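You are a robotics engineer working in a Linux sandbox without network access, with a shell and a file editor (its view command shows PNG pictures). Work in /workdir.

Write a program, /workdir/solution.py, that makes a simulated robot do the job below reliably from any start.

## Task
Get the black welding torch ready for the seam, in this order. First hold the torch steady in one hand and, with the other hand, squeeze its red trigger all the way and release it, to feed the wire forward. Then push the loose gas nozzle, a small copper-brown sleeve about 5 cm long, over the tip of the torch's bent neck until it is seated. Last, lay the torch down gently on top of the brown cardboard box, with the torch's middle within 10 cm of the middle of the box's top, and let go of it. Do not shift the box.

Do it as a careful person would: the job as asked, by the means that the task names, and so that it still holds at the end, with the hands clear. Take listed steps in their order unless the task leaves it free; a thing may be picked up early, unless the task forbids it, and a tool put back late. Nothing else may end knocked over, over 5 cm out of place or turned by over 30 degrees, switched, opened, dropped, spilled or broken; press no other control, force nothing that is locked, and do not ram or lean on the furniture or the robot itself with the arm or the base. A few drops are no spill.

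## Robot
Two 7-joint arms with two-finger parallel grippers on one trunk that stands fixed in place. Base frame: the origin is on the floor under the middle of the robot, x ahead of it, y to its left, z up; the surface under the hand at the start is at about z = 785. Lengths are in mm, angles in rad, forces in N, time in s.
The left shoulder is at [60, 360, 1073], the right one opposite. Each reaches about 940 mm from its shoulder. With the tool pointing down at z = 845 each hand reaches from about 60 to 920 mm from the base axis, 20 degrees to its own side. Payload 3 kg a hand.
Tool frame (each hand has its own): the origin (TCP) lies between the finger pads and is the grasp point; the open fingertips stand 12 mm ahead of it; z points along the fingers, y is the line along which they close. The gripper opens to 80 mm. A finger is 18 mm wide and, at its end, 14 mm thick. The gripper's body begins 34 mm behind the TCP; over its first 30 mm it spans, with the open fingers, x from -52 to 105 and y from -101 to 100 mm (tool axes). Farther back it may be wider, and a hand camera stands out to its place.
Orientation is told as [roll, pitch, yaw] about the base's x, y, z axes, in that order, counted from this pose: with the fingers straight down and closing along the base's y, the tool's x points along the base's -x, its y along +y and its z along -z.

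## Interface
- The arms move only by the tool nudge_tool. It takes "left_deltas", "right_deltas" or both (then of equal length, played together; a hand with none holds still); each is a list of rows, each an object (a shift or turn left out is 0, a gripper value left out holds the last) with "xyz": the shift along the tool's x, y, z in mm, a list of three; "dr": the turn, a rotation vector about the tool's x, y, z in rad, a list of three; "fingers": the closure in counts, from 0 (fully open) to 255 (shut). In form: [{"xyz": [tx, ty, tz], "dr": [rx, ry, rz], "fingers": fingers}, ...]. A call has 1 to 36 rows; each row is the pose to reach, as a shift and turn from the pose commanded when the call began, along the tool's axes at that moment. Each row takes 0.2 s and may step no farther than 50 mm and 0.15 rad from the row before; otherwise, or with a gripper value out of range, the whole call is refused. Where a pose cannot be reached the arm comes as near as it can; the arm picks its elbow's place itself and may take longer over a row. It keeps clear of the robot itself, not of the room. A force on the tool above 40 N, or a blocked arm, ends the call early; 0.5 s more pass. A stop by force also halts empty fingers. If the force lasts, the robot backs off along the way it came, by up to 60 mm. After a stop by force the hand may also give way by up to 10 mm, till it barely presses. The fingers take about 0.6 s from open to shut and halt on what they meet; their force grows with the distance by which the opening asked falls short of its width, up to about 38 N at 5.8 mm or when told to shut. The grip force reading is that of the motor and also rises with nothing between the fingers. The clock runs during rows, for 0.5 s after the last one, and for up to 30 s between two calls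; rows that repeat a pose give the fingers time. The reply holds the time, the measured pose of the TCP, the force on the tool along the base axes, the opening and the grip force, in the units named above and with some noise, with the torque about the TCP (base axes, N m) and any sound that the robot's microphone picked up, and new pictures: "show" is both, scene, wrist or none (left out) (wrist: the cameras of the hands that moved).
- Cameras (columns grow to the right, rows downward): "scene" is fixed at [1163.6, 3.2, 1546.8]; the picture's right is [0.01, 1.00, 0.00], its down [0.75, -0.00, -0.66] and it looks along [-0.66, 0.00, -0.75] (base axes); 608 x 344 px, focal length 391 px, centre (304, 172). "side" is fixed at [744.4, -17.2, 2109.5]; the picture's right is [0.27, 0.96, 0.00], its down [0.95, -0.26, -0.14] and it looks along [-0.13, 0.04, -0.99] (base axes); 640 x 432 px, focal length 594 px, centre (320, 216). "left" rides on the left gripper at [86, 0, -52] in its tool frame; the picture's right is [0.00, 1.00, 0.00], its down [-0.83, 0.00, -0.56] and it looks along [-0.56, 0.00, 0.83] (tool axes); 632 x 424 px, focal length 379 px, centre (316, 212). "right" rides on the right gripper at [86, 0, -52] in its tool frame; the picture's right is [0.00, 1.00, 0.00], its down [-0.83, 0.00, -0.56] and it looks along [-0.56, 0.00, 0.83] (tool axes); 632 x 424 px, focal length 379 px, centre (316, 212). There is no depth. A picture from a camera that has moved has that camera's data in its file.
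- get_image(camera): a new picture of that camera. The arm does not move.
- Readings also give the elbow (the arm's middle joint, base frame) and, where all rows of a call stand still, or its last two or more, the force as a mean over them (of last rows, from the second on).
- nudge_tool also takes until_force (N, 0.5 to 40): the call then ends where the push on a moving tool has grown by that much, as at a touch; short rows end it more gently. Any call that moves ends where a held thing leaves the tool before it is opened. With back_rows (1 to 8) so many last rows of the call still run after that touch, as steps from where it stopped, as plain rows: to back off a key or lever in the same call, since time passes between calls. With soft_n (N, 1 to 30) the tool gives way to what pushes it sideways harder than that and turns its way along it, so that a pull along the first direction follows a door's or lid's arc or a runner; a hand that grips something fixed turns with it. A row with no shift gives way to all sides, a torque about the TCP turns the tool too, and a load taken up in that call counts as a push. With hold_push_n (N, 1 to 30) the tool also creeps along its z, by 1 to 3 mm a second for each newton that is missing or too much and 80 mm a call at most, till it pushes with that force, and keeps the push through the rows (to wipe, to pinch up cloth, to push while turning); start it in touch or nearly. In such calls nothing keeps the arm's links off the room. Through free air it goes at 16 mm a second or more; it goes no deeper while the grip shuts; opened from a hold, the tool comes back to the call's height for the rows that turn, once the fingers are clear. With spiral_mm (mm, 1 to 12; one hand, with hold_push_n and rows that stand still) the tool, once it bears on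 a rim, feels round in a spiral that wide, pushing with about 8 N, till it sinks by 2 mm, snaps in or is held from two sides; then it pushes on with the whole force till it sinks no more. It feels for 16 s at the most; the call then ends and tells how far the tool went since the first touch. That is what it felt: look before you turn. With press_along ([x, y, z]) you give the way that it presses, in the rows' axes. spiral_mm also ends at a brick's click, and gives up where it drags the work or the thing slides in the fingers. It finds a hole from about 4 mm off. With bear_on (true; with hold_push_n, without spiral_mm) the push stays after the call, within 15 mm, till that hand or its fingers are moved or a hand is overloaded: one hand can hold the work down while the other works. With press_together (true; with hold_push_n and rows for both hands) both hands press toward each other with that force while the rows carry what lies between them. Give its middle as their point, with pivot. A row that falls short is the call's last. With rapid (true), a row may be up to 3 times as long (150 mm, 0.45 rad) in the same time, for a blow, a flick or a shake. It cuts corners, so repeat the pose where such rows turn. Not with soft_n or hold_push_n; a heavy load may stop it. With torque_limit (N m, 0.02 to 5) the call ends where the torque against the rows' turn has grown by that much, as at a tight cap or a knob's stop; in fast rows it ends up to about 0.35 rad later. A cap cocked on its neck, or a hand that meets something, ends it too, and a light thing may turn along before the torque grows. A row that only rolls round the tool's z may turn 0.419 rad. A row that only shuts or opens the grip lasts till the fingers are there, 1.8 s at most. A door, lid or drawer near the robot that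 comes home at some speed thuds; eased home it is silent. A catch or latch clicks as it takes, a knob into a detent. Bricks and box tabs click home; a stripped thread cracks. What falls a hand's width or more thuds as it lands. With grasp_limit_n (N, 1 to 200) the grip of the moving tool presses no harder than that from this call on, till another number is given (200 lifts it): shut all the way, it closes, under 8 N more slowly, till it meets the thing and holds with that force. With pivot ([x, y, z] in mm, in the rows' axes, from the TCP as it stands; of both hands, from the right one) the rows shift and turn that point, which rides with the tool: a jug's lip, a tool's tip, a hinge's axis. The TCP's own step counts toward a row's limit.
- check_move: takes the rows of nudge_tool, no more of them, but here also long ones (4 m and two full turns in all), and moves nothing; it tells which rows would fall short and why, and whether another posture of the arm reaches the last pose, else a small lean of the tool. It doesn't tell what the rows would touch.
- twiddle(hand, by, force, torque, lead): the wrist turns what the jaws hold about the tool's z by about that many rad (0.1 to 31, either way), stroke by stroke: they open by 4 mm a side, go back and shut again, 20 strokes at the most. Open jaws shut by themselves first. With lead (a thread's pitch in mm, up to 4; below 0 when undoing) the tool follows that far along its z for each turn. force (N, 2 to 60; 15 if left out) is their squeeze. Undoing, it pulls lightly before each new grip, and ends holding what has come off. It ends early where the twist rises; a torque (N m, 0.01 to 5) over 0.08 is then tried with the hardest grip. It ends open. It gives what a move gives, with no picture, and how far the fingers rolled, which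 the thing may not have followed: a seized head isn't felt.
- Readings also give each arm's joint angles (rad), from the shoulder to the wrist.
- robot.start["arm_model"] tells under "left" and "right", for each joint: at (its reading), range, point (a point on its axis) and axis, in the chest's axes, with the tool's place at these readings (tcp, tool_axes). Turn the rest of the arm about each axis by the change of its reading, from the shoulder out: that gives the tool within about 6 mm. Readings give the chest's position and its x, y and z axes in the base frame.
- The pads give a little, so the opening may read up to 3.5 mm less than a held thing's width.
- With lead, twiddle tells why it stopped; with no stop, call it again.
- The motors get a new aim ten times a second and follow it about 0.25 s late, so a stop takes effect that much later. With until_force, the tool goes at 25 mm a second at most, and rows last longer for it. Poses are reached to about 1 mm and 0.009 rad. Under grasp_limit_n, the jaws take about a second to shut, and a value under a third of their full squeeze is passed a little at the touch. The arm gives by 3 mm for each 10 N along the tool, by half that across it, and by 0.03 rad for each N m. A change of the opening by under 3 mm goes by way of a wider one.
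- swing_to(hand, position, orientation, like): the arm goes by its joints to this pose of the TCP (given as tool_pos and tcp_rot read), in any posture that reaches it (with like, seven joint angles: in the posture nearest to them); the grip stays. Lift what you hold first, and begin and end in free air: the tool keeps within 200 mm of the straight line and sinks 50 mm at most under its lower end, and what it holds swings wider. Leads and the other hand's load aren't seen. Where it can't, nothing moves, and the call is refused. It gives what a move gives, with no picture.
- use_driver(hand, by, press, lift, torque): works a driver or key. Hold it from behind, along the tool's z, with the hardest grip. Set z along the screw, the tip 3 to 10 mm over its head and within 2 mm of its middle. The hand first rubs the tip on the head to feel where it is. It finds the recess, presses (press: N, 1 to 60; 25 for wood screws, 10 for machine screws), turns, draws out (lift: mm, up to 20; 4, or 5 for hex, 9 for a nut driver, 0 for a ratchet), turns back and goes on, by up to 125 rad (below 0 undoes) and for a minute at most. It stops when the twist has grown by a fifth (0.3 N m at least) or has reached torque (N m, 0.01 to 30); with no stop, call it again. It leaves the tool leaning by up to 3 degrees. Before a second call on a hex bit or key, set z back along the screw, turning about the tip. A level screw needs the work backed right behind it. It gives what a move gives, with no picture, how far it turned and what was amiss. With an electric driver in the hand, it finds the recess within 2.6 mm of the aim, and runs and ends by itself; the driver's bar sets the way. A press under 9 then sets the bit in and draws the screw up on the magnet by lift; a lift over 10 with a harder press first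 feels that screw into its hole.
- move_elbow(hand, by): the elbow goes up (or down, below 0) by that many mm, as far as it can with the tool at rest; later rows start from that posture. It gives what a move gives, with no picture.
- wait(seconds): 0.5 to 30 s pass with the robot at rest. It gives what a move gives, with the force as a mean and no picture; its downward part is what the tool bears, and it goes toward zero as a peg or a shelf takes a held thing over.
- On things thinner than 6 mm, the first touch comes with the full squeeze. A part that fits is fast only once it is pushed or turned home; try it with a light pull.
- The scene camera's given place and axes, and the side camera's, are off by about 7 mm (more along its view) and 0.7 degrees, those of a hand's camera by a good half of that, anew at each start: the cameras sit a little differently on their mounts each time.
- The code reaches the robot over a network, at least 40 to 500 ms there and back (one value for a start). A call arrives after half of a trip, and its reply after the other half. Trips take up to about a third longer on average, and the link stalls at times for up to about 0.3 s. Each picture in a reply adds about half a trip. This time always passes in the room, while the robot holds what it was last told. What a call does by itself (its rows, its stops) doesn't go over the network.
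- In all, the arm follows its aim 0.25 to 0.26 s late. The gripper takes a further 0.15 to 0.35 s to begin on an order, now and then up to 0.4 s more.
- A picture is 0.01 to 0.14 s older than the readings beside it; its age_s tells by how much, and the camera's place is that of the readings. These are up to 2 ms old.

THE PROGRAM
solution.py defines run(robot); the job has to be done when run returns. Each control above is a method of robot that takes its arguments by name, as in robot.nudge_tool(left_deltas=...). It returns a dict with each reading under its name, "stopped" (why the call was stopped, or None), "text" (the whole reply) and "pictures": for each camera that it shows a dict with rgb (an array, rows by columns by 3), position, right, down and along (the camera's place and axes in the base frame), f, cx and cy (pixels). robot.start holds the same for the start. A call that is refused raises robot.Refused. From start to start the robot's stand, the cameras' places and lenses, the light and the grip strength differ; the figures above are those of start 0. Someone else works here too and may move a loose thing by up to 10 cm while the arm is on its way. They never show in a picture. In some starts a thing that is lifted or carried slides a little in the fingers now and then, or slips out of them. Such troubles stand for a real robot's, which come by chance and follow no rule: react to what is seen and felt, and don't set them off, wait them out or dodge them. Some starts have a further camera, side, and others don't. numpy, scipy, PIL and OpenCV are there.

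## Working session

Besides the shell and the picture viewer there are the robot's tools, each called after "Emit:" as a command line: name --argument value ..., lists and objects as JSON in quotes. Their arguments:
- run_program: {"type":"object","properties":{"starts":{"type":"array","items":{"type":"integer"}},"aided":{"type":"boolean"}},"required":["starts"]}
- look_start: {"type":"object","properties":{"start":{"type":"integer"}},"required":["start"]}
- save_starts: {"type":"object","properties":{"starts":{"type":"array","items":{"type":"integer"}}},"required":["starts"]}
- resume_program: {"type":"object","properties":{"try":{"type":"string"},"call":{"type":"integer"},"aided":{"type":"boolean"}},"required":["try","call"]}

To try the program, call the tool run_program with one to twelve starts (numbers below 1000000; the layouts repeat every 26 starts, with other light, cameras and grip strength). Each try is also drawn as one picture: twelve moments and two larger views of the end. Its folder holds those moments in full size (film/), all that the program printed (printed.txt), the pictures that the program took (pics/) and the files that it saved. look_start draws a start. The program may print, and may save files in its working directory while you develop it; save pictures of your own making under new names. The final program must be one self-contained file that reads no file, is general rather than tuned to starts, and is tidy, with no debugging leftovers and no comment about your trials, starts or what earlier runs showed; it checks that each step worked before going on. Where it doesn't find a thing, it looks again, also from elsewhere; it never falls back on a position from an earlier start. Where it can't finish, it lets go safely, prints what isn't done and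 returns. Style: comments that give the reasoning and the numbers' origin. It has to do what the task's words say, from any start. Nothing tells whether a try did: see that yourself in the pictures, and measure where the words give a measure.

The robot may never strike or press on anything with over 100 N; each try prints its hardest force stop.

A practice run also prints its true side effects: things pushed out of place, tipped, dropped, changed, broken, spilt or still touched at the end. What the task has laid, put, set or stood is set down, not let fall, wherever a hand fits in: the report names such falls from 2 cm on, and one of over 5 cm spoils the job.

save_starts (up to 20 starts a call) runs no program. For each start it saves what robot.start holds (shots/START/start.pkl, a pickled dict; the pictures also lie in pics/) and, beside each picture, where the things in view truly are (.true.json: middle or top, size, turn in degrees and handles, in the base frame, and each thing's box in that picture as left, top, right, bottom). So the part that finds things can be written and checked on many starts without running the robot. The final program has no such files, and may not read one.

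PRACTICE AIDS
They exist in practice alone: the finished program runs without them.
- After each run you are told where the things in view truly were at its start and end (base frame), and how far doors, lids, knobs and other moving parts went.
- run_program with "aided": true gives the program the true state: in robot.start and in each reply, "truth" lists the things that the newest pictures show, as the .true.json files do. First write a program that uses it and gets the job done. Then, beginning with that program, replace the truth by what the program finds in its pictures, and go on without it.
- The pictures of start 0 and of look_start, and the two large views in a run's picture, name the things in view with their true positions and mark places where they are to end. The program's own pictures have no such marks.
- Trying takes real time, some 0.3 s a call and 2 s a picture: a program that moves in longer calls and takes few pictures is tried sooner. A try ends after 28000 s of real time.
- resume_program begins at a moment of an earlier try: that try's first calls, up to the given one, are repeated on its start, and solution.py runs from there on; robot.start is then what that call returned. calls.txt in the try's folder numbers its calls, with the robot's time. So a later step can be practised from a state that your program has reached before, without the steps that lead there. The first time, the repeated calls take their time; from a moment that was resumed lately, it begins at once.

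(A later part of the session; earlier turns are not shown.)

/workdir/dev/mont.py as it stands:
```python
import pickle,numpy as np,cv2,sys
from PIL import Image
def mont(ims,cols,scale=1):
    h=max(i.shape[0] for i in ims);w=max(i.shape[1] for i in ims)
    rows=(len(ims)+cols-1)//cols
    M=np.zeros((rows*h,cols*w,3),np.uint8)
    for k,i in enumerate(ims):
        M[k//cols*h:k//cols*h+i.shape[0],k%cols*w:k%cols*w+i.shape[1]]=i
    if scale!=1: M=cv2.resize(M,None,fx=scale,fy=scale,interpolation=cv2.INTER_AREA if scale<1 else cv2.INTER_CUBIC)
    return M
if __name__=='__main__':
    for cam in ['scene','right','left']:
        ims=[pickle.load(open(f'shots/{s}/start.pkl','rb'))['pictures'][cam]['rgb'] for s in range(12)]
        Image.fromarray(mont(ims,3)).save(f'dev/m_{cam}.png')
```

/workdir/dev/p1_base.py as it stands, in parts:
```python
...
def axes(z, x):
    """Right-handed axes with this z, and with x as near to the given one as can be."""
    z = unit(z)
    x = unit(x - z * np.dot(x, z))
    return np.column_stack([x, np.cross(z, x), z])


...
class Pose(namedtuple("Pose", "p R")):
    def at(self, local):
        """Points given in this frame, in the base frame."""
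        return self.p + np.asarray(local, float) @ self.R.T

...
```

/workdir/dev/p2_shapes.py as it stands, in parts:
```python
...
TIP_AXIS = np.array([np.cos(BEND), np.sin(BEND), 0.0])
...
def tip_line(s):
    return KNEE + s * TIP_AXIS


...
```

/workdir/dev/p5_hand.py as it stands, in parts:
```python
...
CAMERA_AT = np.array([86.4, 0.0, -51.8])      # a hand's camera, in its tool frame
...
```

```bash
cd /workdir; cat > dev/t2.py <<'E'
exec(open('/workdir/dev/dv.py').read())
from scipy.spatial import cKDTree
def box(lo,hi,n=5):
    g=[np.linspace(a,b,max(2,int((b-a)/n)+1)) for a,b in zip(lo,hi)]
    return np.stack(np.meshgrid(*g),-1).reshape(-1,3)
cam=box([-16,-18,-22],[16,18,4])@np.array([[.827,0,.563],[0,1,0],[-.563,0,.827]])+CAMERA_AT
cyl=np.array([[r*np.cos(a),r*np.sin(a),z] for z,r in [(-100,32),(-110,44),(-130,44),(-150,46),(-180,50),(-210,55),(-240,55)] for a in np.arange(0,6.28,.1)])
H=np.vstack([box([-26,-101,-100],[26,101,-34]),box([-52,-17,-72],[-22,17,-34]),cam,cyl])
print(cam.min(0),cam.max(0))
for a,off,grip in ((0,0,20),(30,0,20),(35,0,20),(35,0,16),(57,7.5,22),(57,7.5,16),(90,4.5,16)):
    row=[]
    for u,back in ((70,0),(80,0),(90,0),(90,10),(98,0),(98,10)):
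        b=np.radians(back);R=Pose(u*X,axes(-Z*np.cos(b)+X*np.sin(b),-X))
        ar=np.radians(a);L=Pose(tip_line(44+53-grip)+off*Z,axes(-TIP_AXIS*np.cos(ar)-Z*np.sin(ar),Z*np.cos(ar)-TIP_AXIS*np.sin(ar)))
        row.append(cKDTree(R.at(H)).query(L.at(H))[0].min())
    print(a,grip,np.round(row),'lowest',L.at(H)[:,2].min().round())
E
python3 dev/t2.py
```

```text
[ 70.916 -18.    -79.002] [112.018  18.    -39.484]
0 20 [53. 47. 40. 45. 35. 40.] lowest -55.0
30 20 [35. 29. 22. 26. 17. 21.] lowest -28.0
35 20 [32. 25. 19. 23. 14. 18.] lowest -23.0
35 16 [36. 29. 23. 27. 18. 22.] lowest -23.0
57 22 [12.  3.  1.  6.  1.  3.] lowest 8.0
57 16 [17.  8.  1. 12.  1.  7.] lowest 8.0
90 16 [0. 0. 0. 1. 0. 0.] lowest 38.0
```

```bash
cd /workdir; ls; ls dev; wc -l dev/*.py; cat dev/mk.sh; cat dev/p1_base.py dev/p2_shapes.py
```

```text
dev
pics
runs
shots
solution.py
start0
cal.py
col.py
dv.py
e1.py
e10.py
e2.py
e3.py
e4.py
e5.py
e6.py
e7.py
e8.py
e9.py
ex.py
hook.py
kin.py
lib0.py
m_left.png
m_right.png
m_scene.png
meas.py
mk.sh
mont.py
mounts.pkl
p1_base.py
p2_shapes.py
p3_vision.py
p4_find.py
p5_hand.py
show.py
t.py
t2.py
v.png
   49 dev/cal.py
   17 dev/col.py
   36 dev/dv.py
   16 dev/e1.py
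   15 dev/e10.py
   25 dev/e2.py
   34 dev/e3.py
   39 dev/e4.py
   12 dev/e5.py
   39 dev/e6.py
   13 dev/e7.py
   43 dev/e8.py
   17 dev/e9.py
    8 dev/ex.py
   34 dev/hook.py
   31 dev/kin.py
   53 dev/lib0.py
   42 dev/meas.py
   14 dev/mont.py
   71 dev/p1_base.py
  125 dev/p2_shapes.py
  287 dev/p3_vision.py
  111 dev/p4_find.py
  106 dev/p5_hand.py
   11 dev/show.py
   14 dev/t.py
   16 dev/t2.py
 1278 total
#!/bin/bash
# usage: mk.sh [experiment file]; builds solution.py with the development hook
cd /workdir; cat dev/p[0-9]_*.py $1 dev/hook.py > solution.py; python3 -c "import ast;ast.parse(open('solution.py').read())"
"""Feed the wire of a welding torch, push its gas nozzle on and lay it on the carton.

Lengths are in mm, angles in rad, forces in N.  A pose is a pair (place, axes); the
axes are the columns of a 3 x 3 matrix, in the robot's base frame.
"""
from collections import namedtuple

import cv2
import numpy as np
from scipy.ndimage import maximum_filter
from scipy.optimize import least_squares
from scipy.spatial.transform import Rotation

# ----------------------------------------------------------------------------- geometry

X, Y, Z = np.eye(3)
DOWN = np.diag([-1.0, 1.0, -1.0])  # the tool's axes at roll = pitch = yaw = 0


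class Trouble(Exception):
    """A step did not work; the text says what was seen or felt."""


def unit(v):
    v = np.asarray(v, float)
    return v / np.maximum(np.linalg.norm(v, axis=-1, keepdims=True), 1e-9)


def turn(vector):
    """The matrix (or matrices) of a rotation vector."""
    return Rotation.from_rotvec(np.asarray(vector, float)).as_matrix()


def turn_of(matrix):
    return Rotation.from_matrix(matrix).as_rotvec()


def axes(z, x):
    """Right-handed axes with this z, and with x as near to the given one as can be."""
    z = unit(z)
    x = unit(x - z * np.dot(x, z))
    return np.column_stack([x, np.cross(z, x), z])


def heading(v):
    return np.arctan2(v[1], v[0])


class Pose(namedtuple("Pose", "p R")):
    def at(self, local):
        """Points given in this frame, in the base frame."""
        return self.p + np.asarray(local, float) @ self.R.T

    def local(self, points):
        return (np.asarray(points, float) - self.p) @ self.R

    def __mul__(self, other):
        return Pose(self.at(other.p), self.R @ other.R)

    def inverse(self):
        return Pose(-self.p @ self.R, self.R.T)

    def shifted(self, by):
        return Pose(self.p + by, self.R)

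    def turned(self, vector, about):
        """This pose after a turn (base axes) about a point."""
        Q = turn(vector)
        return Pose(about + Q @ (self.p - about), Q @ self.R)


# ------------------------------------------------------------------- the things' shapes

DARK, WARM, RED, PLAIN = range(4)  # how a part looks; PLAIN: told by its outline alone
RIM_ANGLES = np.radians([0, 40, -40, 90, -90, 140, -140, 180])  # from the camera's side


class Shape:
    """A thing as a chain of round slices, for drawing its outline from any side.

    parts: (look, function of s giving the centre line, [(s, radius), ...], spacing).
    rims:  (centre, axis, radius, face) of sharp circular edges; face is +1 or -1 where
           the whole circle shows from that end of the axis, +2 or -2 where it shows
           from there only, as a hole's does, and 0 for a mere seam.
    """

    def __init__(self, parts, rims):
        rows = []
        for look, line, profile, spacing in parts:
            s_at, r_at = np.transpose(profile)
            count = max(2, round((s_at[-1] - s_at[0]) / spacing))
            for s in s_at[0] + (np.arange(count) + 0.5) / count * (s_at[-1] - s_at[0]):
                slope = np.interp(s + 0.5, s_at, r_at) - np.interp(s - 0.5, s_at, r_at)
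                along = unit(line(s + 0.1) - line(s - 0.1))
                rows.append([*line(s), *along, np.interp(s, s_at, r_at), slope, look])
        rows = np.array(rows)
        self.centre, self.along = rows[:, :3], rows[:, 3:6]
        self.radius, self.slope, self.look = rows[:, 6], rows[:, 7], rows[:, 8].astype(int)
        rims = np.array([np.hstack(rim) for rim in rims], float).reshape(-1, 8)
        self.rims = rims[:, :3], rims[:, 3:6], rims[:, 6], rims[:, 7]
        # A thick black part merges with its own shadow, so its outline counts less.
        trust = np.where((self.look == DARK) & (self.radius > 10), 0.15, 1.0)
        self.trust = np.concatenate([trust, trust, np.ones(len(RIM_ANGLES) * len(rims))])

    def outline(self, eye):
        """Edge points, their directions and whether they show, all in the thing's frame.

        eye holds one place of the camera (in that frame) for each pose to be tried.
        The two sides of all slices come first, then the rims.
        """
        ray = self.centre - eye[:, None]
        ray -= self.along * np.sum(ray * self.along, -1, keepdims=True)
        gap = np.linalg.norm(ray, axis=-1, keepdims=True)
        ray /= gap + 1e-9
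        side = np.cross(self.along, ray)
        radius, slope = self.radius[:, None], self.slope[:, None]
        # From close by, the line of sight grazes a slice a little short of its middle.
        short = np.minimum(radius / (gap + 1e-9), 0.95)
        points, runs, shows = [], [], []
        for sign in (1, -1):
            out = sign * side * np.sqrt(1 - short ** 2) - ray * short
            points.append(self.centre + radius * out)
            runs.append(self.along + slope * out)
            shows.append(gap[..., 0] > 1.3 * self.radius)
        centre, axis, radius, face = self.rims
        back = eye[:, None] - centre
        ahead = np.sum(back * axis, -1)
        near = unit(back - axis * ahead[..., None])
        side = np.cross(axis, near)
        for angle in RIM_ANGLES:
            points.append(centre + radius[:, None] * (near * np.cos(angle) + side * np.sin(angle)))
            runs.append(side * np.cos(angle) - near * np.sin(angle))
            facing = ahead * np.sign(face) > 0.3 * np.linalg.norm(back, axis=-1)
            shows.append(facing | (abs(face) < 2) & (abs(angle) < 1))
        return np.concatenate(points, 1), np.concatenate(runs, 1), np.concatenate(shows, 1)


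# The torch's frame: x runs along the handle toward the neck, from the front screw; y is
# the side of the trigger, to which the neck also bends.  The sizes were measured in
# top views of the torch, taken with a calibrated hand camera.
HANDLE_RADIUS = 17.5
BEND, BEND_RADIUS = np.radians(50), 36.0
KNEE = np.array([125.4, 0.0, 0.0])  # where the handle's axis and the tip's axis meet
TIP_AXIS = np.array([np.cos(BEND), np.sin(BEND), 0.0])
COLLAR_BACK, COLLAR, HOLDER_END, TIP_END = 38.2, 44.2, 72.5, 97.6  # along the tip's axis


def handle_line(s):
    return s * X


def tip_line(s):
    return KNEE + s * TIP_AXIS


def bend_line(s):
    start = KNEE - BEND_RADIUS * np.tan(BEND / 2) * X
    return start + BEND_RADIUS * (np.sin(s / BEND_RADIUS) * X + (1 - np.cos(s / BEND_RADIUS)) * Y)


def make_torch(first_part=0, first_rim=0):
    lead_in = BEND_RADIUS * np.tan(BEND / 2)
    handle = [(-138, 13), (-125, 19), (-102, 17.2), (-36, 16.8), (-12, 18.6), (21, 17.3), (29, 11)]
    return Shape(
        [(DARK, handle_line, [(-182, 8.5), (-140, 12.5)], 10),
         (DARK, handle_line, handle, 7),
         (RED, lambda s: s * X + 25.3 * Y, [(-44, 4.4), (5, 4.4)], 6),
         (WARM, handle_line, [(30, 10), (39, 10)], 4),
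         (WARM, handle_line, [(42, 6.5), (KNEE[0] - lead_in, 6.5)], 5),
         (WARM, bend_line, [(0, 6.5), (BEND * BEND_RADIUS, 6.5)], 4),
         (WARM, tip_line, [(lead_in, 6.5), (COLLAR_BACK - 2, 6.5)], 4),
         (DARK, tip_line, [(COLLAR_BACK + 1, 8.8), (COLLAR - 1, 8.8)], 2),
         (WARM, tip_line, [(COLLAR + 3, 5.05), (HOLDER_END - 1, 5.05)], 3),
         (WARM, tip_line, [(HOLDER_END + 2, 2.4), (TIP_END - 1, 2.4)], 3)][first_part:],
        [(29 * X, X, 10, 0), (40 * X, X, 10, 0),
         (tip_line(COLLAR_BACK), TIP_AXIS, 8.8, 0), (tip_line(COLLAR), TIP_AXIS, 8.8, 0),
         (tip_line(HOLDER_END), TIP_AXIS, 5.05, 0), (tip_line(TIP_END), TIP_AXIS, 2.4, 0)][first_rim:])


TORCH, TIP = make_torch(), make_torch(first_part=5, first_rim=2)

# The nozzle's frame: z runs from its narrow end to its mouth, the wide end, which goes
# onto the torch first and on which it stands.  Measured like the torch.
NOZZLE_LENGTH, NOZZLE_RADIUS = 53.0, 9.0
NOZZLE_MIDDLE = NOZZLE_LENGTH / 2 * Z
NOZZLE = Shape(
    [(WARM, lambda s: s * Z, [(1, 7.3), (18, NOZZLE_RADIUS), (NOZZLE_LENGTH - 1, NOZZLE_RADIUS)], 2.5)],
    [(0 * Z, Z, 7.2, -1), (0 * Z, Z, 5.6, -2), (NOZZLE_LENGTH * Z, Z, NOZZLE_RADIUS, 1)])



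# The carton's frame lies in the middle of its top, whose four edges are all that is drawn.
CARTON_HALF, CARTON_HEIGHT = 100.0, 70.0
CARTON = Shape(
    [(PLAIN, lambda s, out=out: CARTON_HALF * out + s * np.cross(Z, out), [(-90, 0), (90, 0)], 12)
     for out in (X, Y, -X, -Y)], [])
```

```bash
cd /workdir; cat dev/p3_vision.py
```

```text
# ----------------------------------------------------------------------------- pictures

def ramp(value, low, high):
    return np.clip((value - low) / (high - low), 0, 1)


class View:
    """A picture with its camera.  mount is the correction of the camera's given pose."""

    def __init__(self, picture, mount=np.zeros(6), hidden=()):
        self.picture = picture
        u, _, vt = np.linalg.svd(np.column_stack([picture[k] for k in ("right", "down", "along")]))
        self.given = Pose(np.array(picture["position"], float), u @ vt)
        self.f = picture["f"]
        self.middle = np.array([picture["cx"], picture["cy"]]) - 0.5
        self.height, self.width = picture["rgb"].shape[:2]
        self.set_mount(mount)
        # Logarithms make contrasts independent of the exposure, and taking off the
        # picture's median removes the colour cast.
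        self.log = np.log(picture["rgb"].astype(np.float32) + 8)
        self.log -= np.median(self.log[::4, ::4].reshape(-1, 3), 0)
        self.clear = np.ones((self.height, self.width), np.uint8)
        for corners in hidden:
            pixels, depth = self.project(corners)
            if depth.min() > 5:
                cv2.fillConvexPoly(self.clear, cv2.convexHull(pixels.round().astype(np.int32)), 0)
        self.cache = {}

    def set_mount(self, mount):
        self.camera = self.given * Pose(mount[:3], turn(mount[3:6]))

    def project(self, points):
        seen = self.camera.local(points)
        return self.middle + self.f * seen[..., :2] / np.maximum(seen[..., 2:], 1), seen[..., 2]

    def on_level(self, pixels, z):
        """Where the lines of sight through these pixels meet the level z."""
        rays = np.column_stack([(pixels - self.middle) / self.f, np.ones(len(pixels))]) @ self.camera.R.T
        return self.camera.p + rays * ((z - self.camera.p[2]) / rays[:, 2:])

    def shows(self, pixels, depth):
        u, v = pixels[..., 0], pixels[..., 1]
        inside = (depth > 15) & (u > 2) & (u < self.width - 3) & (v > 2) & (v < self.height - 3)
        return inside & (self.pick(self.clear, pixels) > 0)

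    def pick(self, image, pixels):
        u = np.clip(pixels[..., 0] + 0.5, 0, self.width - 1).astype(np.int32)
        v = np.clip(pixels[..., 1] + 0.5, 0, self.height - 1).astype(np.int32)
        return image[v, u]

    def channels(self, blur):
        """Brightness, red over green and green over blue."""
        red, green, blue = cv2.split(cv2.GaussianBlur(self.log, (0, 0), blur))
        return (red + green + blue) / 3, red - green, green - blue

    def contrast(self):
        """Three channels for finding edges; colour differences are small, so count more."""
        if "contrast" not in self.cache:
            bright, (_, red, yellow) = self.channels(0.7)[0], self.channels(1.2)
            self.cache["contrast"] = cv2.merge([bright, 2 * red, 2 * yellow])
        return self.cache["contrast"]

    def cues(self, blur=0):
        """Edge direction (as a doubled angle, 2 channels) and how DARK, WARM and RED it is."""
        if 0 not in self.cache:
            du, dv = (cv2.Sobel(self.contrast(), cv2.CV_32F, *d, scale=1 / 8) for d in ((1, 0), (0, 1)))
            a, b = (du * du - dv * dv).sum(2), 2 * (du * dv).sum(2)
            # Steps of over about 4 % a pixel count alike; the table's stains stay below.
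            strength = np.hypot(a, b) + 0.04 ** 2
            bright, red, yellow = self.channels(1.0)
            dark = ramp(-bright, 0.1, 0.4) * (1 - ramp(red, 0.1, 0.2))
            warm = ramp(red + yellow, 0.05, 0.22)
            self.cache[0] = np.dstack([a / strength, b / strength, dark, warm, ramp(red, 0.15, 0.32)])
        if blur not in self.cache:
            soft = np.dstack([cv2.GaussianBlur(c, (0, 0), blur) for c in np.moveaxis(self.cache[0], 2, 0)])
            soft[..., :2] *= np.hypot(1, blur / 1.5)  # gives a line back the height it lost
            self.cache[blur] = soft
        return self.cache[blur]


class Map:
    """A grid of square cells on a level plane; rows run along x, columns along y."""

    def __init__(self, middle, half, cell):
        self.corner, self.cell = np.asarray(middle, float)[:2] - half, cell
        self.size = int(2 * half / cell)

    def to_pixels(self, view, z):
        """The homography from (column, row) to the view's pixels."""
        lens = np.array([[view.f, 0, view.middle[0]], [0, view.f, view.middle[1]], [0, 0, 1]])
        origin = np.append(self.corner, z) - view.camera.p
        return lens @ view.camera.R.T @ np.column_stack([self.cell * Y, self.cell * X, origin])

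    def draw(self, view, image, z):
        """The image laid on the level z, and the cells that the view shows."""
        H, size = self.to_pixels(view, z), (self.size, self.size)
        flags = cv2.INTER_LINEAR | cv2.WARP_INVERSE_MAP
        rows, columns = np.ogrid[:self.size, :self.size]
        seen = cv2.warpPerspective(view.clear.astype(np.float32), H, size, flags=flags) > 0.99
        seen &= H[2, 0] * columns + H[2, 1] * rows + H[2, 2] > 0
        return cv2.warpPerspective(image, H, size, flags=flags, borderMode=cv2.BORDER_REPLICATE), seen

    def place(self, row, column):
        return self.corner + self.cell * np.stack([row, column], -1)


def peaks(score, spacing, count):
    """Rows and columns of the highest local maxima."""
    rows, columns = np.nonzero((score == maximum_filter(score, spacing)) & (score > 0))
    order = np.argsort(-score[rows, columns])[:count]
    return zip(rows[order], columns[order])


def match_stains(first, second, grid, z):
    """Pixel pairs that show the same patch of the table's stains in two views."""
    layers = []
    for view in (first, second):
        image, seen = grid.draw(view, view.log.mean(2), z)
        image = cv2.GaussianBlur(image, (0, 0), 1) - cv2.GaussianBlur(image, (0, 0), 5)
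        layers.append((image, seen))
    (a, seen_a), (b, seen_b) = layers
    half, reach = 14, 16  # in cells: the patch, and how far a camera's error may move it
    size = 2 * (half + reach) + 1
    usable = cv2.erode((seen_a & seen_b).astype(np.uint8), np.ones((size, size), np.uint8), borderValue=0)
    pairs = []
    for row, column in np.argwhere(usable[::20, ::20]) * 20:
        patch = a[row - half:row + half + 1, column - half:column + half + 1]
        field = b[row - half - reach:row + half + reach + 1, column - half - reach:column + half + reach + 1]
        fit = cv2.matchTemplate(field, patch, cv2.TM_CCOEFF_NORMED)
        _, best, _, (i, j) = cv2.minMaxLoc(fit)
        if best < 0.7 or not (0 < i < 2 * reach and 0 < j < 2 * reach):
            continue
        n = fit[j - 1:j + 2, i - 1:i + 2].astype(float)
        cross = (n[2, 2] + n[0, 0] - n[0, 2] - n[2, 0]) / 4
        bend = -np.array([[n[1, 0] + n[1, 2] - 2 * best, cross], [cross, n[0, 1] + n[2, 1] - 2 * best]])
        if np.linalg.eigvalsh(bend)[0] < 0.02:  # a straight edge fixes only one direction
            continue
        fine = np.linalg.solve(bend, [(n[1, 2] - n[1, 0]) / 2, (n[2, 1] - n[0, 1]) / 2])
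        pairs.append([[column, row], [column + i - reach + fine[0], row + j - reach + fine[1]]])
    if not pairs:
        return np.zeros((0, 2)), np.zeros((0, 2))
    pairs = np.array(pairs, float)
    return [cv2.perspectiveTransform(pairs[None, :, k], grid.to_pixels(view, z))[0]
            for k, view in enumerate((first, second))]


def calibrate(views, middle, table):
    """A hand camera's true seat on its mount, and the table's height.

    The seat is off by some 4 mm, far too much for the nozzle.  But the table's stains
    must fall on the same spots from whichever side the hand looks at them, and that
    fixes it to a few tenths of a mm.  Returns (mount, table, matches that agree).
    """
    grid = Map(middle, 280, 0.8)
    x = np.zeros(7)
    spread = np.array([6, 6, 6, 0.01, 0.01, 0.01, 3])
    for _ in range(2):
        matches = [(a, b, *match_stains(a, b, grid, table + x[6]))
                   for k, a in enumerate(views) for b in views[:k]]

        def misses(x):
            for view in views:
                view.set_mount(x[:6])
            return np.concatenate([(a.on_level(p, table + x[6]) - b.on_level(q, table + x[6]))[:, :2]
                                   for a, b, p, q in matches])

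        for scale in (2.0, 0.3):  # things that stand on the table give false matches
            x = least_squares(lambda x: np.append(misses(x), 0.3 * x / spread), x,
                              x_scale=spread, loss="cauchy", f_scale=scale).x
        agreeing = int(np.sum(np.linalg.norm(misses(x), axis=1) < 0.5))
    return x[:6], table + x[6], agreeing


# ---------------------------------------------------------- fitting a shape to pictures

def project_outline(shape, view, p, R):
    """The outline in a view for many poses: pixels, unit normals, and whether they show."""
    points, runs, shows = shape.outline(np.einsum("ni,nij->nj", view.camera.p - p, R))
    to_base = R.transpose(0, 2, 1)
    pixels, depth = view.project(p[:, None] + points @ to_base)
    run = view.project(p[:, None] + (points + 0.5 * runs) @ to_base)[0] - pixels
    return points, pixels, unit(run[..., ::-1] * [1, -1]), shows & view.shows(pixels, depth)


def likeness(shape, views, p, R, slack):
    """How well each pose fits the views, from 0 to about 1, forgiving slack mm of error.

    Half of it comes from edges that run along the outline, half from each slice having
    its part's colour.  What a view doesn't show counts as middling.
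    """
    total, count = 0.0, len(shape.radius)
    looks = np.minimum(shape.look, RED)
    weight = np.where(shape.look == RED, 2.0, 1.0) * (shape.look != PLAIN)
    for view in views:
        _, pixels, normal, shows = project_outline(shape, view, p, R)
        centres, depth = view.project(p[:, None] + shape.centre @ R.transpose(0, 2, 1))
        distance = np.median(depth.clip(40))
        blur = 2.0 ** np.clip(np.round(np.log2(slack * view.f / distance)), 0, 5)
        cues = view.cues(blur)
        cue = view.pick(cues, pixels)
        nu, nv = normal[..., 0], normal[..., 1]
        edge = np.clip(cue[..., 0] * (nu * nu - nv * nv) + cue[..., 1] * 2 * nu * nv, -0.3, 1)
        edge = np.where(shows, edge, 0.3)
        colour = np.take_along_axis(view.pick(cues, centres), 2 + looks[None, :, None], 2)[..., 0]
        colour = np.where(view.shows(centres, depth), colour, 0.4)
        total += 0.5 * edge[:, :2 * count].mean(1) + 0.5 * colour @ weight / max(weight.sum(), 1)
    return total / len(views)


def vary(pose, pivot, steps):
    """Poses for rows of steps: shifts and turns about a pivot, all in the thing's frame."""
    R = pose.R @ turn(steps[:, 3:])
    return pose.at(pivot + steps[:, :3]) - R @ pivot, R


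def search(shape, views, guess, pivot, spread, slacks, tries=1500):
    """The best-fitting pose within about the spread (3 shifts, 3 turns) of a guess."""
    random = np.random.default_rng(0)
    spread = np.asarray(spread, float)
    reach = np.sqrt(np.mean(np.cross(np.eye(3)[:, None], shape.centre - pivot) ** 2, 1).sum(1))
    steps = random.normal(size=(tries, 6)) * spread
    steps[0] = 0
    for slack in slacks:
        stride = np.minimum(spread, slack * np.append(np.ones(3), 1 / (reach + 1)))
        for scale in (1.5, 0.7):
            score = likeness(shape, views, *vary(guess, pivot, steps), slack)
            score -= 0.004 * np.sum((steps / spread) ** 2, 1)
            best = steps[np.argsort(-score)[:8]]
            steps = np.repeat(best, 30, 0)
            steps += random.normal(size=steps.shape) * stride * scale * (np.arange(240) % 30 > 0)[:, None]
    p, R = vary(guess, pivot, best[:1])
    return Pose(p[0], R[0])


def find_edges(view, pixels, normal, reach):
    """How far along each normal the nearest clear edge lies (pixels), and its strength."""
    offsets = np.arange(-reach - 1, reach + 1.01, 0.5)
    profile = 0
    for aside in (-1.5, 0, 1.5):
        line = (pixels + aside * normal[:, ::-1] * [1, -1])[:, None] + offsets[:, None] * normal[:, None]
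        profile = profile + cv2.remap(view.contrast(), line.astype(np.float32), None, cv2.INTER_LINEAR,
                                      borderMode=cv2.BORDER_REPLICATE) / 3
    step = np.linalg.norm(profile[:, 2:] - profile[:, :-2], axis=2)
    before, here, after = step[:, :-2], step[:, 1:-1], step[:, 2:]
    offsets = offsets[2:-2]
    merit = np.sqrt(here) * ((here >= before) & (here > after)) * np.exp(-(offsets / reach) ** 2)
    at = np.arange(len(pixels)), merit.argmax(1)
    fine = 0.25 * (after[at] - before[at]) / np.maximum(2 * here[at] - before[at] - after[at], 1e-6)
    return offsets[at[1]] + fine, np.where(merit[at] > 0, here[at], 0)


def refine(shape, views, pose, pivot, spread, guess=None):
    """Moves the outline onto the edges, to a fraction of a pixel.

    The spread ties what the views leave open to the guess.  Returns the pose and the
    share of the visible outline that lies within a pixel of an edge.
    """
    guess = guess or pose
    spread = np.asarray(spread, float)
    nudges = np.diag([0.1, 0.1, 0.1, 0.001, 0.001, 0.001])
    for reach in (6, 5, 4, 3, 3, 2.5, 2.5):
        p, R = vary(pose, pivot, nudges)
        slopes, misses, weights = [], [], []
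        for view in views:
            points, pixels, normal, shows = (a[0] for a in project_outline(shape, view, pose.p[None], pose.R[None]))
            if shows.any():
                points, pixels, normal = points[shows], pixels[shows], normal[shows]
                miss, strength = find_edges(view, pixels, normal, reach)
                moved = view.project(p[:, None] + points @ R.transpose(0, 2, 1))[0] - pixels
                slopes.append(np.sum(moved * normal, -1).T / nudges.diagonal())
                misses.append(miss)
                weights.append(ramp(strength, 0.012, 0.06) * shape.trust[shows])
        if not misses:
            return pose, 0.0
        slopes, misses, weights = map(np.concatenate, (slopes, misses, weights))
        off = np.append(guess.local(pose.at(pivot)) - pivot, turn_of(guess.R.T @ pose.R))
        step = np.zeros(6)
        for _ in range(4):
            # Neighbouring edge points err alike, so together they count as a quarter.
            w = 0.25 * weights / (1 + ((misses - slopes @ step) / (0.35 * reach)) ** 2) ** 2
            step = np.linalg.solve(slopes.T * w @ slopes + np.diag(spread ** -2),
                                   slopes.T @ (w * misses) - off / spread ** 2)
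        p, R = vary(pose, pivot, step[None])
        pose = Pose(p[0], R[0])
    return pose, float(np.mean((abs(misses - slopes @ step) < 1) & (weights > 0.03)))
```

```bash
cd /workdir; cat dev/p4_find.py dev/p5_hand.py dev/hook.py
```

```text
# ------------------------------------------------------------------------ finding things

TRIGGER = np.array([-19.0, 25.3, 0.0])  # its middle, in the torch's frame
TORCH_AXIS_HEIGHT = 19.0                # over what it lies on
BENCH = (np.array([700.0, 0.0]), 520)   # the middle and half the side of all that is searched


def best_of(shape, views, poses, slack, count):
    p, R = (np.array(column) for column in zip(*poses))
    return [poses[k] for k in np.argsort(-likeness(shape, views, p, R, slack))[:count]]


def rate(shape, views, pose):
    return float(likeness(shape, views, pose.p[None], pose.R[None], 1)[0])


def find_torch(views, level):
    """The torch lying on a level: every red spot is tried as its trigger, in all headings."""
    poses = []
    for view in views:
        red = view.cues(2)[..., 4] * view.clear
        spots = np.array([(u, v) for v, u in peaks(red - 0.2, 25, 5)], float).reshape(-1, 2)
        for spot in view.on_level(spots, level + TORCH_AXIS_HEIGHT):
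            for yaw in np.radians(np.arange(0, 360, 8)):
                for roll in (0, np.pi):
                    R = turn(yaw * Z) @ turn(roll * X)
                    poses += [Pose(spot - R @ (TRIGGER + slide * X), R) for slide in (-15, 0, 15)]
    if not poses:
        return None, 0.0
    fits = [fit_lying_torch(views, pose) for pose in best_of(TORCH, views, poses, 8, 3)]
    return max(fits, key=lambda fit: fit[1])


def fit_lying_torch(views, guess):
    pose = search(TORCH, views, guess, np.zeros(3), [10, 10, 2, 0.2, 0.04, 0.08], (8, 4, 2), 600)
    pose, _ = refine(TORCH, views, pose, np.zeros(3), [5, 5, 1.5, 0.15, 0.02, 0.1], guess)
    return pose, rate(TORCH, views, pose)


def find_carton(views, table):
    """The carton's top: the one large patch that is yellowish from all sides."""
    grid, top = Map(*BENCH, 4), table + CARTON_HEIGHT
    total, count = 0.0, 1e-3
    for view in views:
        yellow, seen = grid.draw(view, ramp(view.channels(2)[2], 0.06, 0.16), top)
        total, count = total + yellow * seen, count + seen
    side = int(2 * CARTON_HALF / grid.cell)
    share = cv2.blur(np.float32(total / count), (side, side), borderType=cv2.BORDER_CONSTANT)
    guess = Pose(np.append(grid.place(*np.unravel_index(share.argmax(), share.shape)), top), np.eye(3))
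    pose = search(CARTON, views, guess, np.zeros(3), [20, 20, 0.5, 0.002, 0.002, 0.4], (8, 4, 2))
    pose, on_edges = refine(CARTON, views, pose, np.zeros(3), [5, 5, 2, 0.005, 0.005, 0.1])
    return pose, min(on_edges, float(share.max()))


def find_standing_nozzle(views, table):
    """From above the nozzle is a black hole in a bright ring, 53 mm over the table."""
    grid, top = Map(*BENCH, 1), table + NOZZLE_LENGTH
    poses = []
    for view in views:
        bright, seen = grid.draw(view, view.channels(0.5)[0], top)
        ring = cv2.dilate(bright, np.ones((3, 3), np.uint8))
        rim = np.min([np.roll(ring, np.round(6.5 * np.array([np.cos(a), np.sin(a)])).astype(int), (0, 1))
                      for a in np.radians(np.arange(0, 360, 45))], 0)
        depth = (rim - cv2.dilate(bright, np.ones((4, 4), np.uint8))) * seen
        poses += [Pose(np.append(grid.place(*at), top), DOWN) for at in peaks(depth - 0.15, 15, 4)]
    if not poses:
        return None, 0.0
    fits = []
    for guess in best_of(NOZZLE, views, poses, 1, 3):
        pose, on_edges = refine(NOZZLE, views, guess, np.zeros(3), [3, 3, 1, 0.005, 0.005, 0.005])
        fits.append((pose, on_edges))
    return max(fits, key=lambda fit: fit[1])


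def lying_nozzle(middle, yaw):
    R = axes(turn(yaw * Z) @ X, Z)
    return Pose(middle - R @ NOZZLE_MIDDLE, R)


def find_lying_nozzle(views, table, torch):
    """On its side the nozzle is a short bar, yellower than the table and its red stains."""
    grid, level = Map(*BENCH, 2), table + NOZZLE_RADIUS
    total, count = 0.0, 0.5
    for view in views:
        yellow, seen = grid.draw(view, view.channels(1.0)[2], level)
        excess = cv2.GaussianBlur(yellow, (0, 0), 2) - cv2.medianBlur(cv2.blur(yellow, (15, 15)), 5)
        total, count = total + excess * seen, count + seen
    neck = torch.at(TORCH.centre)[:, :2]
    poses = []
    for at in peaks(total / count, 9, 40):
        spot = grid.place(*at)
        if np.linalg.norm(neck - spot, axis=1).min() > 9:
            poses += [lying_nozzle(np.append(spot, level) + turn(yaw * Z) @ (slide * X), yaw)
                      for yaw in np.radians(np.arange(0, 360, 12)) for slide in (-12, 0, 12)]
    if not poses:
        return None, 0.0
    return max((fit_lying_nozzle(views, pose) for pose in best_of(NOZZLE, views, poses, 3, 4)),
               key=lambda fit: fit[1])


def fit_lying_nozzle(views, guess):
    """Tries both ways round, since the ends differ by only 3.5 mm in width."""
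    fits = []
    for half_turn in (0, np.pi):
        start = guess.turned(half_turn * Z, guess.at(NOZZLE_MIDDLE))
        pose = search(NOZZLE, views, start, NOZZLE_MIDDLE, [0.5, 4, 8, 0.15, 0.01, 0.001], (3, 1.5), 400)
        pose, on_edges = refine(NOZZLE, views, pose, NOZZLE_MIDDLE, [0.5, 3, 3, 0.1, 0.01, 0.001])
        fits.append((pose, on_edges))
    return max(fits, key=lambda fit: fit[1])


# ----------------------------------------------------------------------------- the hands

CAMERA_AT = np.array([86.4, 0.0, -51.8])      # a hand's camera, in its tool frame
CAMERA_ALONG = np.array([-0.563, 0.0, 0.827])
OPEN, SHUT = 0, 255


def closure(width):
    """The fingers' counts for an opening; 80 mm are 255 counts."""
    return int(np.clip(round(255 * (1 - width / 80)), OPEN, SHUT))


def camera_pose(target, distance, yaw, pitch=0.0, roll=0.0):
    """The tool's pose that has the target in the middle of the hand camera's picture."""
    return aim_camera(target, distance, turn(yaw * Z) @ turn(pitch * Y) @ turn(roll * X) @ DOWN)


def aim_camera(target, distance, R):
    return Pose(np.asarray(target, float) - R @ (CAMERA_AT + distance * CAMERA_ALONG), R)


class Hand:
    """One arm with its gripper and camera.  Both hands share the dict of latest readings."""

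    def __init__(self, robot, readings, name):
        self.robot, self.readings, self.name = robot, readings, name
        self.mount = np.zeros(6)

    def reading(self, what):
        return self.readings[f"{self.name}_{what}"]

    @property
    def pose(self):
        R = Rotation.from_euler("xyz", self.reading("tcp_rot")).as_matrix() @ DOWN
        return Pose(np.array(self.reading("tool_pos"), float), R)

    @property
    def width(self):
        return self.reading("gripper_width")

    def play(self, rows, **options):
        """One call of nudge_tool.  Returns why it stopped early, or None."""
        reply = self.robot.nudge_tool(**{f"{self.name}_deltas": rows}, **options)
        self.readings.update(reply)
        return reply["stopped"]

    def rows(self, goal, step, swing):
        """Rows along the straight way to a pose, with a soft start and a soft end."""
        way = self.pose.inverse() * goal
        vector = turn_of(way.R)
        length = max(np.linalg.norm(way.p) / step, np.linalg.norm(vector) / swing)
        count = int(np.ceil(length)) + (2 if length > 1 else 0)
        strides = np.minimum(np.minimum(np.arange(count) + 1, count - np.arange(count)), 2)
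        return [{"xyz": (way.p * share).tolist(), "dr": (vector * share).tolist()}
                for share in np.cumsum(strides) / max(strides.sum(), 1)]

    def move(self, goal, step=40, swing=0.12, fingers=None, **options):
        """Goes straight to a pose, step mm and swing rad a row.  Returns why it stopped, or None."""
        while True:
            rows = self.rows(goal, step, swing) or [{}]
            last_leg = len(rows) <= 35
            rows = rows + rows[-1:] if last_leg else rows[:30]
            if fingers is not None:
                rows = [dict(row, fingers=fingers) for row in rows]
            before = self.pose
            stopped = self.play(rows, **options)
            if stopped or last_leg:
                return stopped
            if self.gap(before) < 2:
                return "the arm does not get there"

    def gap(self, goal):
        """How far the tool is from a pose; a turn counts by its way at 100 mm."""
        way = self.pose.inverse() * goal
        return np.linalg.norm(way.p) + 100 * np.linalg.norm(turn_of(way.R))

    def go(self, goal, within=15.0, **options):
        """Like move, but it must arrive.  Long moves end 1 to 3 mm off; short ones mend that."""
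        for _ in range(4):
            stopped = self.move(goal, **options)
            if stopped:
                raise Trouble(f"the {self.name} hand was {stopped}")
            if self.gap(goal) < within:
                return
        if self.gap(goal) > max(within, 4):
            raise Trouble(f"the {self.name} hand does not reach {goal.p.round()}")

    def grip(self, fingers, **options):
        self.play([{"fingers": fingers}] * 3, **options)
        return self.width

    def force(self):
        """The force on the tool at rest, as a mean."""
        self.play([{}] * 4)
        return np.array(self.reading("mean force"), float)

    def look(self):
        """A picture with the arm at rest, so that its age of up to 0.14 s does no harm."""
        self.play([{}] * 2, show="wrist")
        fingers = [self.pose.at([[x, side * (self.width / 2 + y), z] for x in (-11, 11) for y, z in
                                 ((-2, 14), (16, 14), (-2, -34), (32, -34))]) for side in (1, -1)]
        view = View(self.readings["pictures"][self.name], self.mount, fingers)
        view.tool = self.pose
        return view




# ======== development only ========
import pickle as _pk, sys as _sys, time as _time
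np.set_printoptions(precision=2, suppress=True, linewidth=170)
LOG = []
_out = open('trace.txt', 'w')
def say(*a):
    print(*a, file=_out, flush=True)
def _where():
    f = _sys._getframe(2); names = []
    while f and f.f_code.co_name != 'run':
        if f.f_code.co_name not in ('move', 'go', 'play', '_play', '_look', 'look', '<listcomp>'): names.append(f.f_code.co_name)
        f = f.f_back
    return '<'.join(names[:3])
_play0, _look0 = Hand.play, Hand.look
NCALL = [0]
def _play(self, rows, **o):
    st = _play0(self, rows, **o); NCALL[0] += 1; r = self.readings
    say('%3d %6.1f %s %-28s n%-2d' % (NCALL[0], r['time_s'], self.name[0], _where(), len(rows)), self.pose.p.round(1), np.round(self.reading('tcp_rot'), 2), 'F', self.reading('force'), 'T', self.reading('ft_torque'), 'w', self.width, {k: v for k, v in o.items() if k != 'show'} or '', st or '',
        [l for l in r['text'].split('\n') if 'sound' in l or 'heard' in l or 'spiral' in l or 'touch' in l] or '')
    return st
def _look(self):
    v = _look0(self)
    LOG.append(dict(tag='%d %s' % (NCALL[0], _where()), cam=self.name, pic=v.picture, mount=self.mount, last={k: x for k, x in self.readings.items() if k != 'pictures'}))
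    if 'truth' in self.readings:
        for t in self.readings['truth']:
            if t['name'] in ('torch trigger', 'gas nozzle'): say('        truth', {k: x for k, x in t.items() if k in ('name', 'centre', 'yaw', 'tilt', 'axis', 'pivot', 'now')})
    return v
Hand.play, Hand.look = _play, _look
_run0 = run
def run(robot):
    try: _run0(robot)
    finally: _pk.dump(LOG, open('log.pkl', 'wb'))
```

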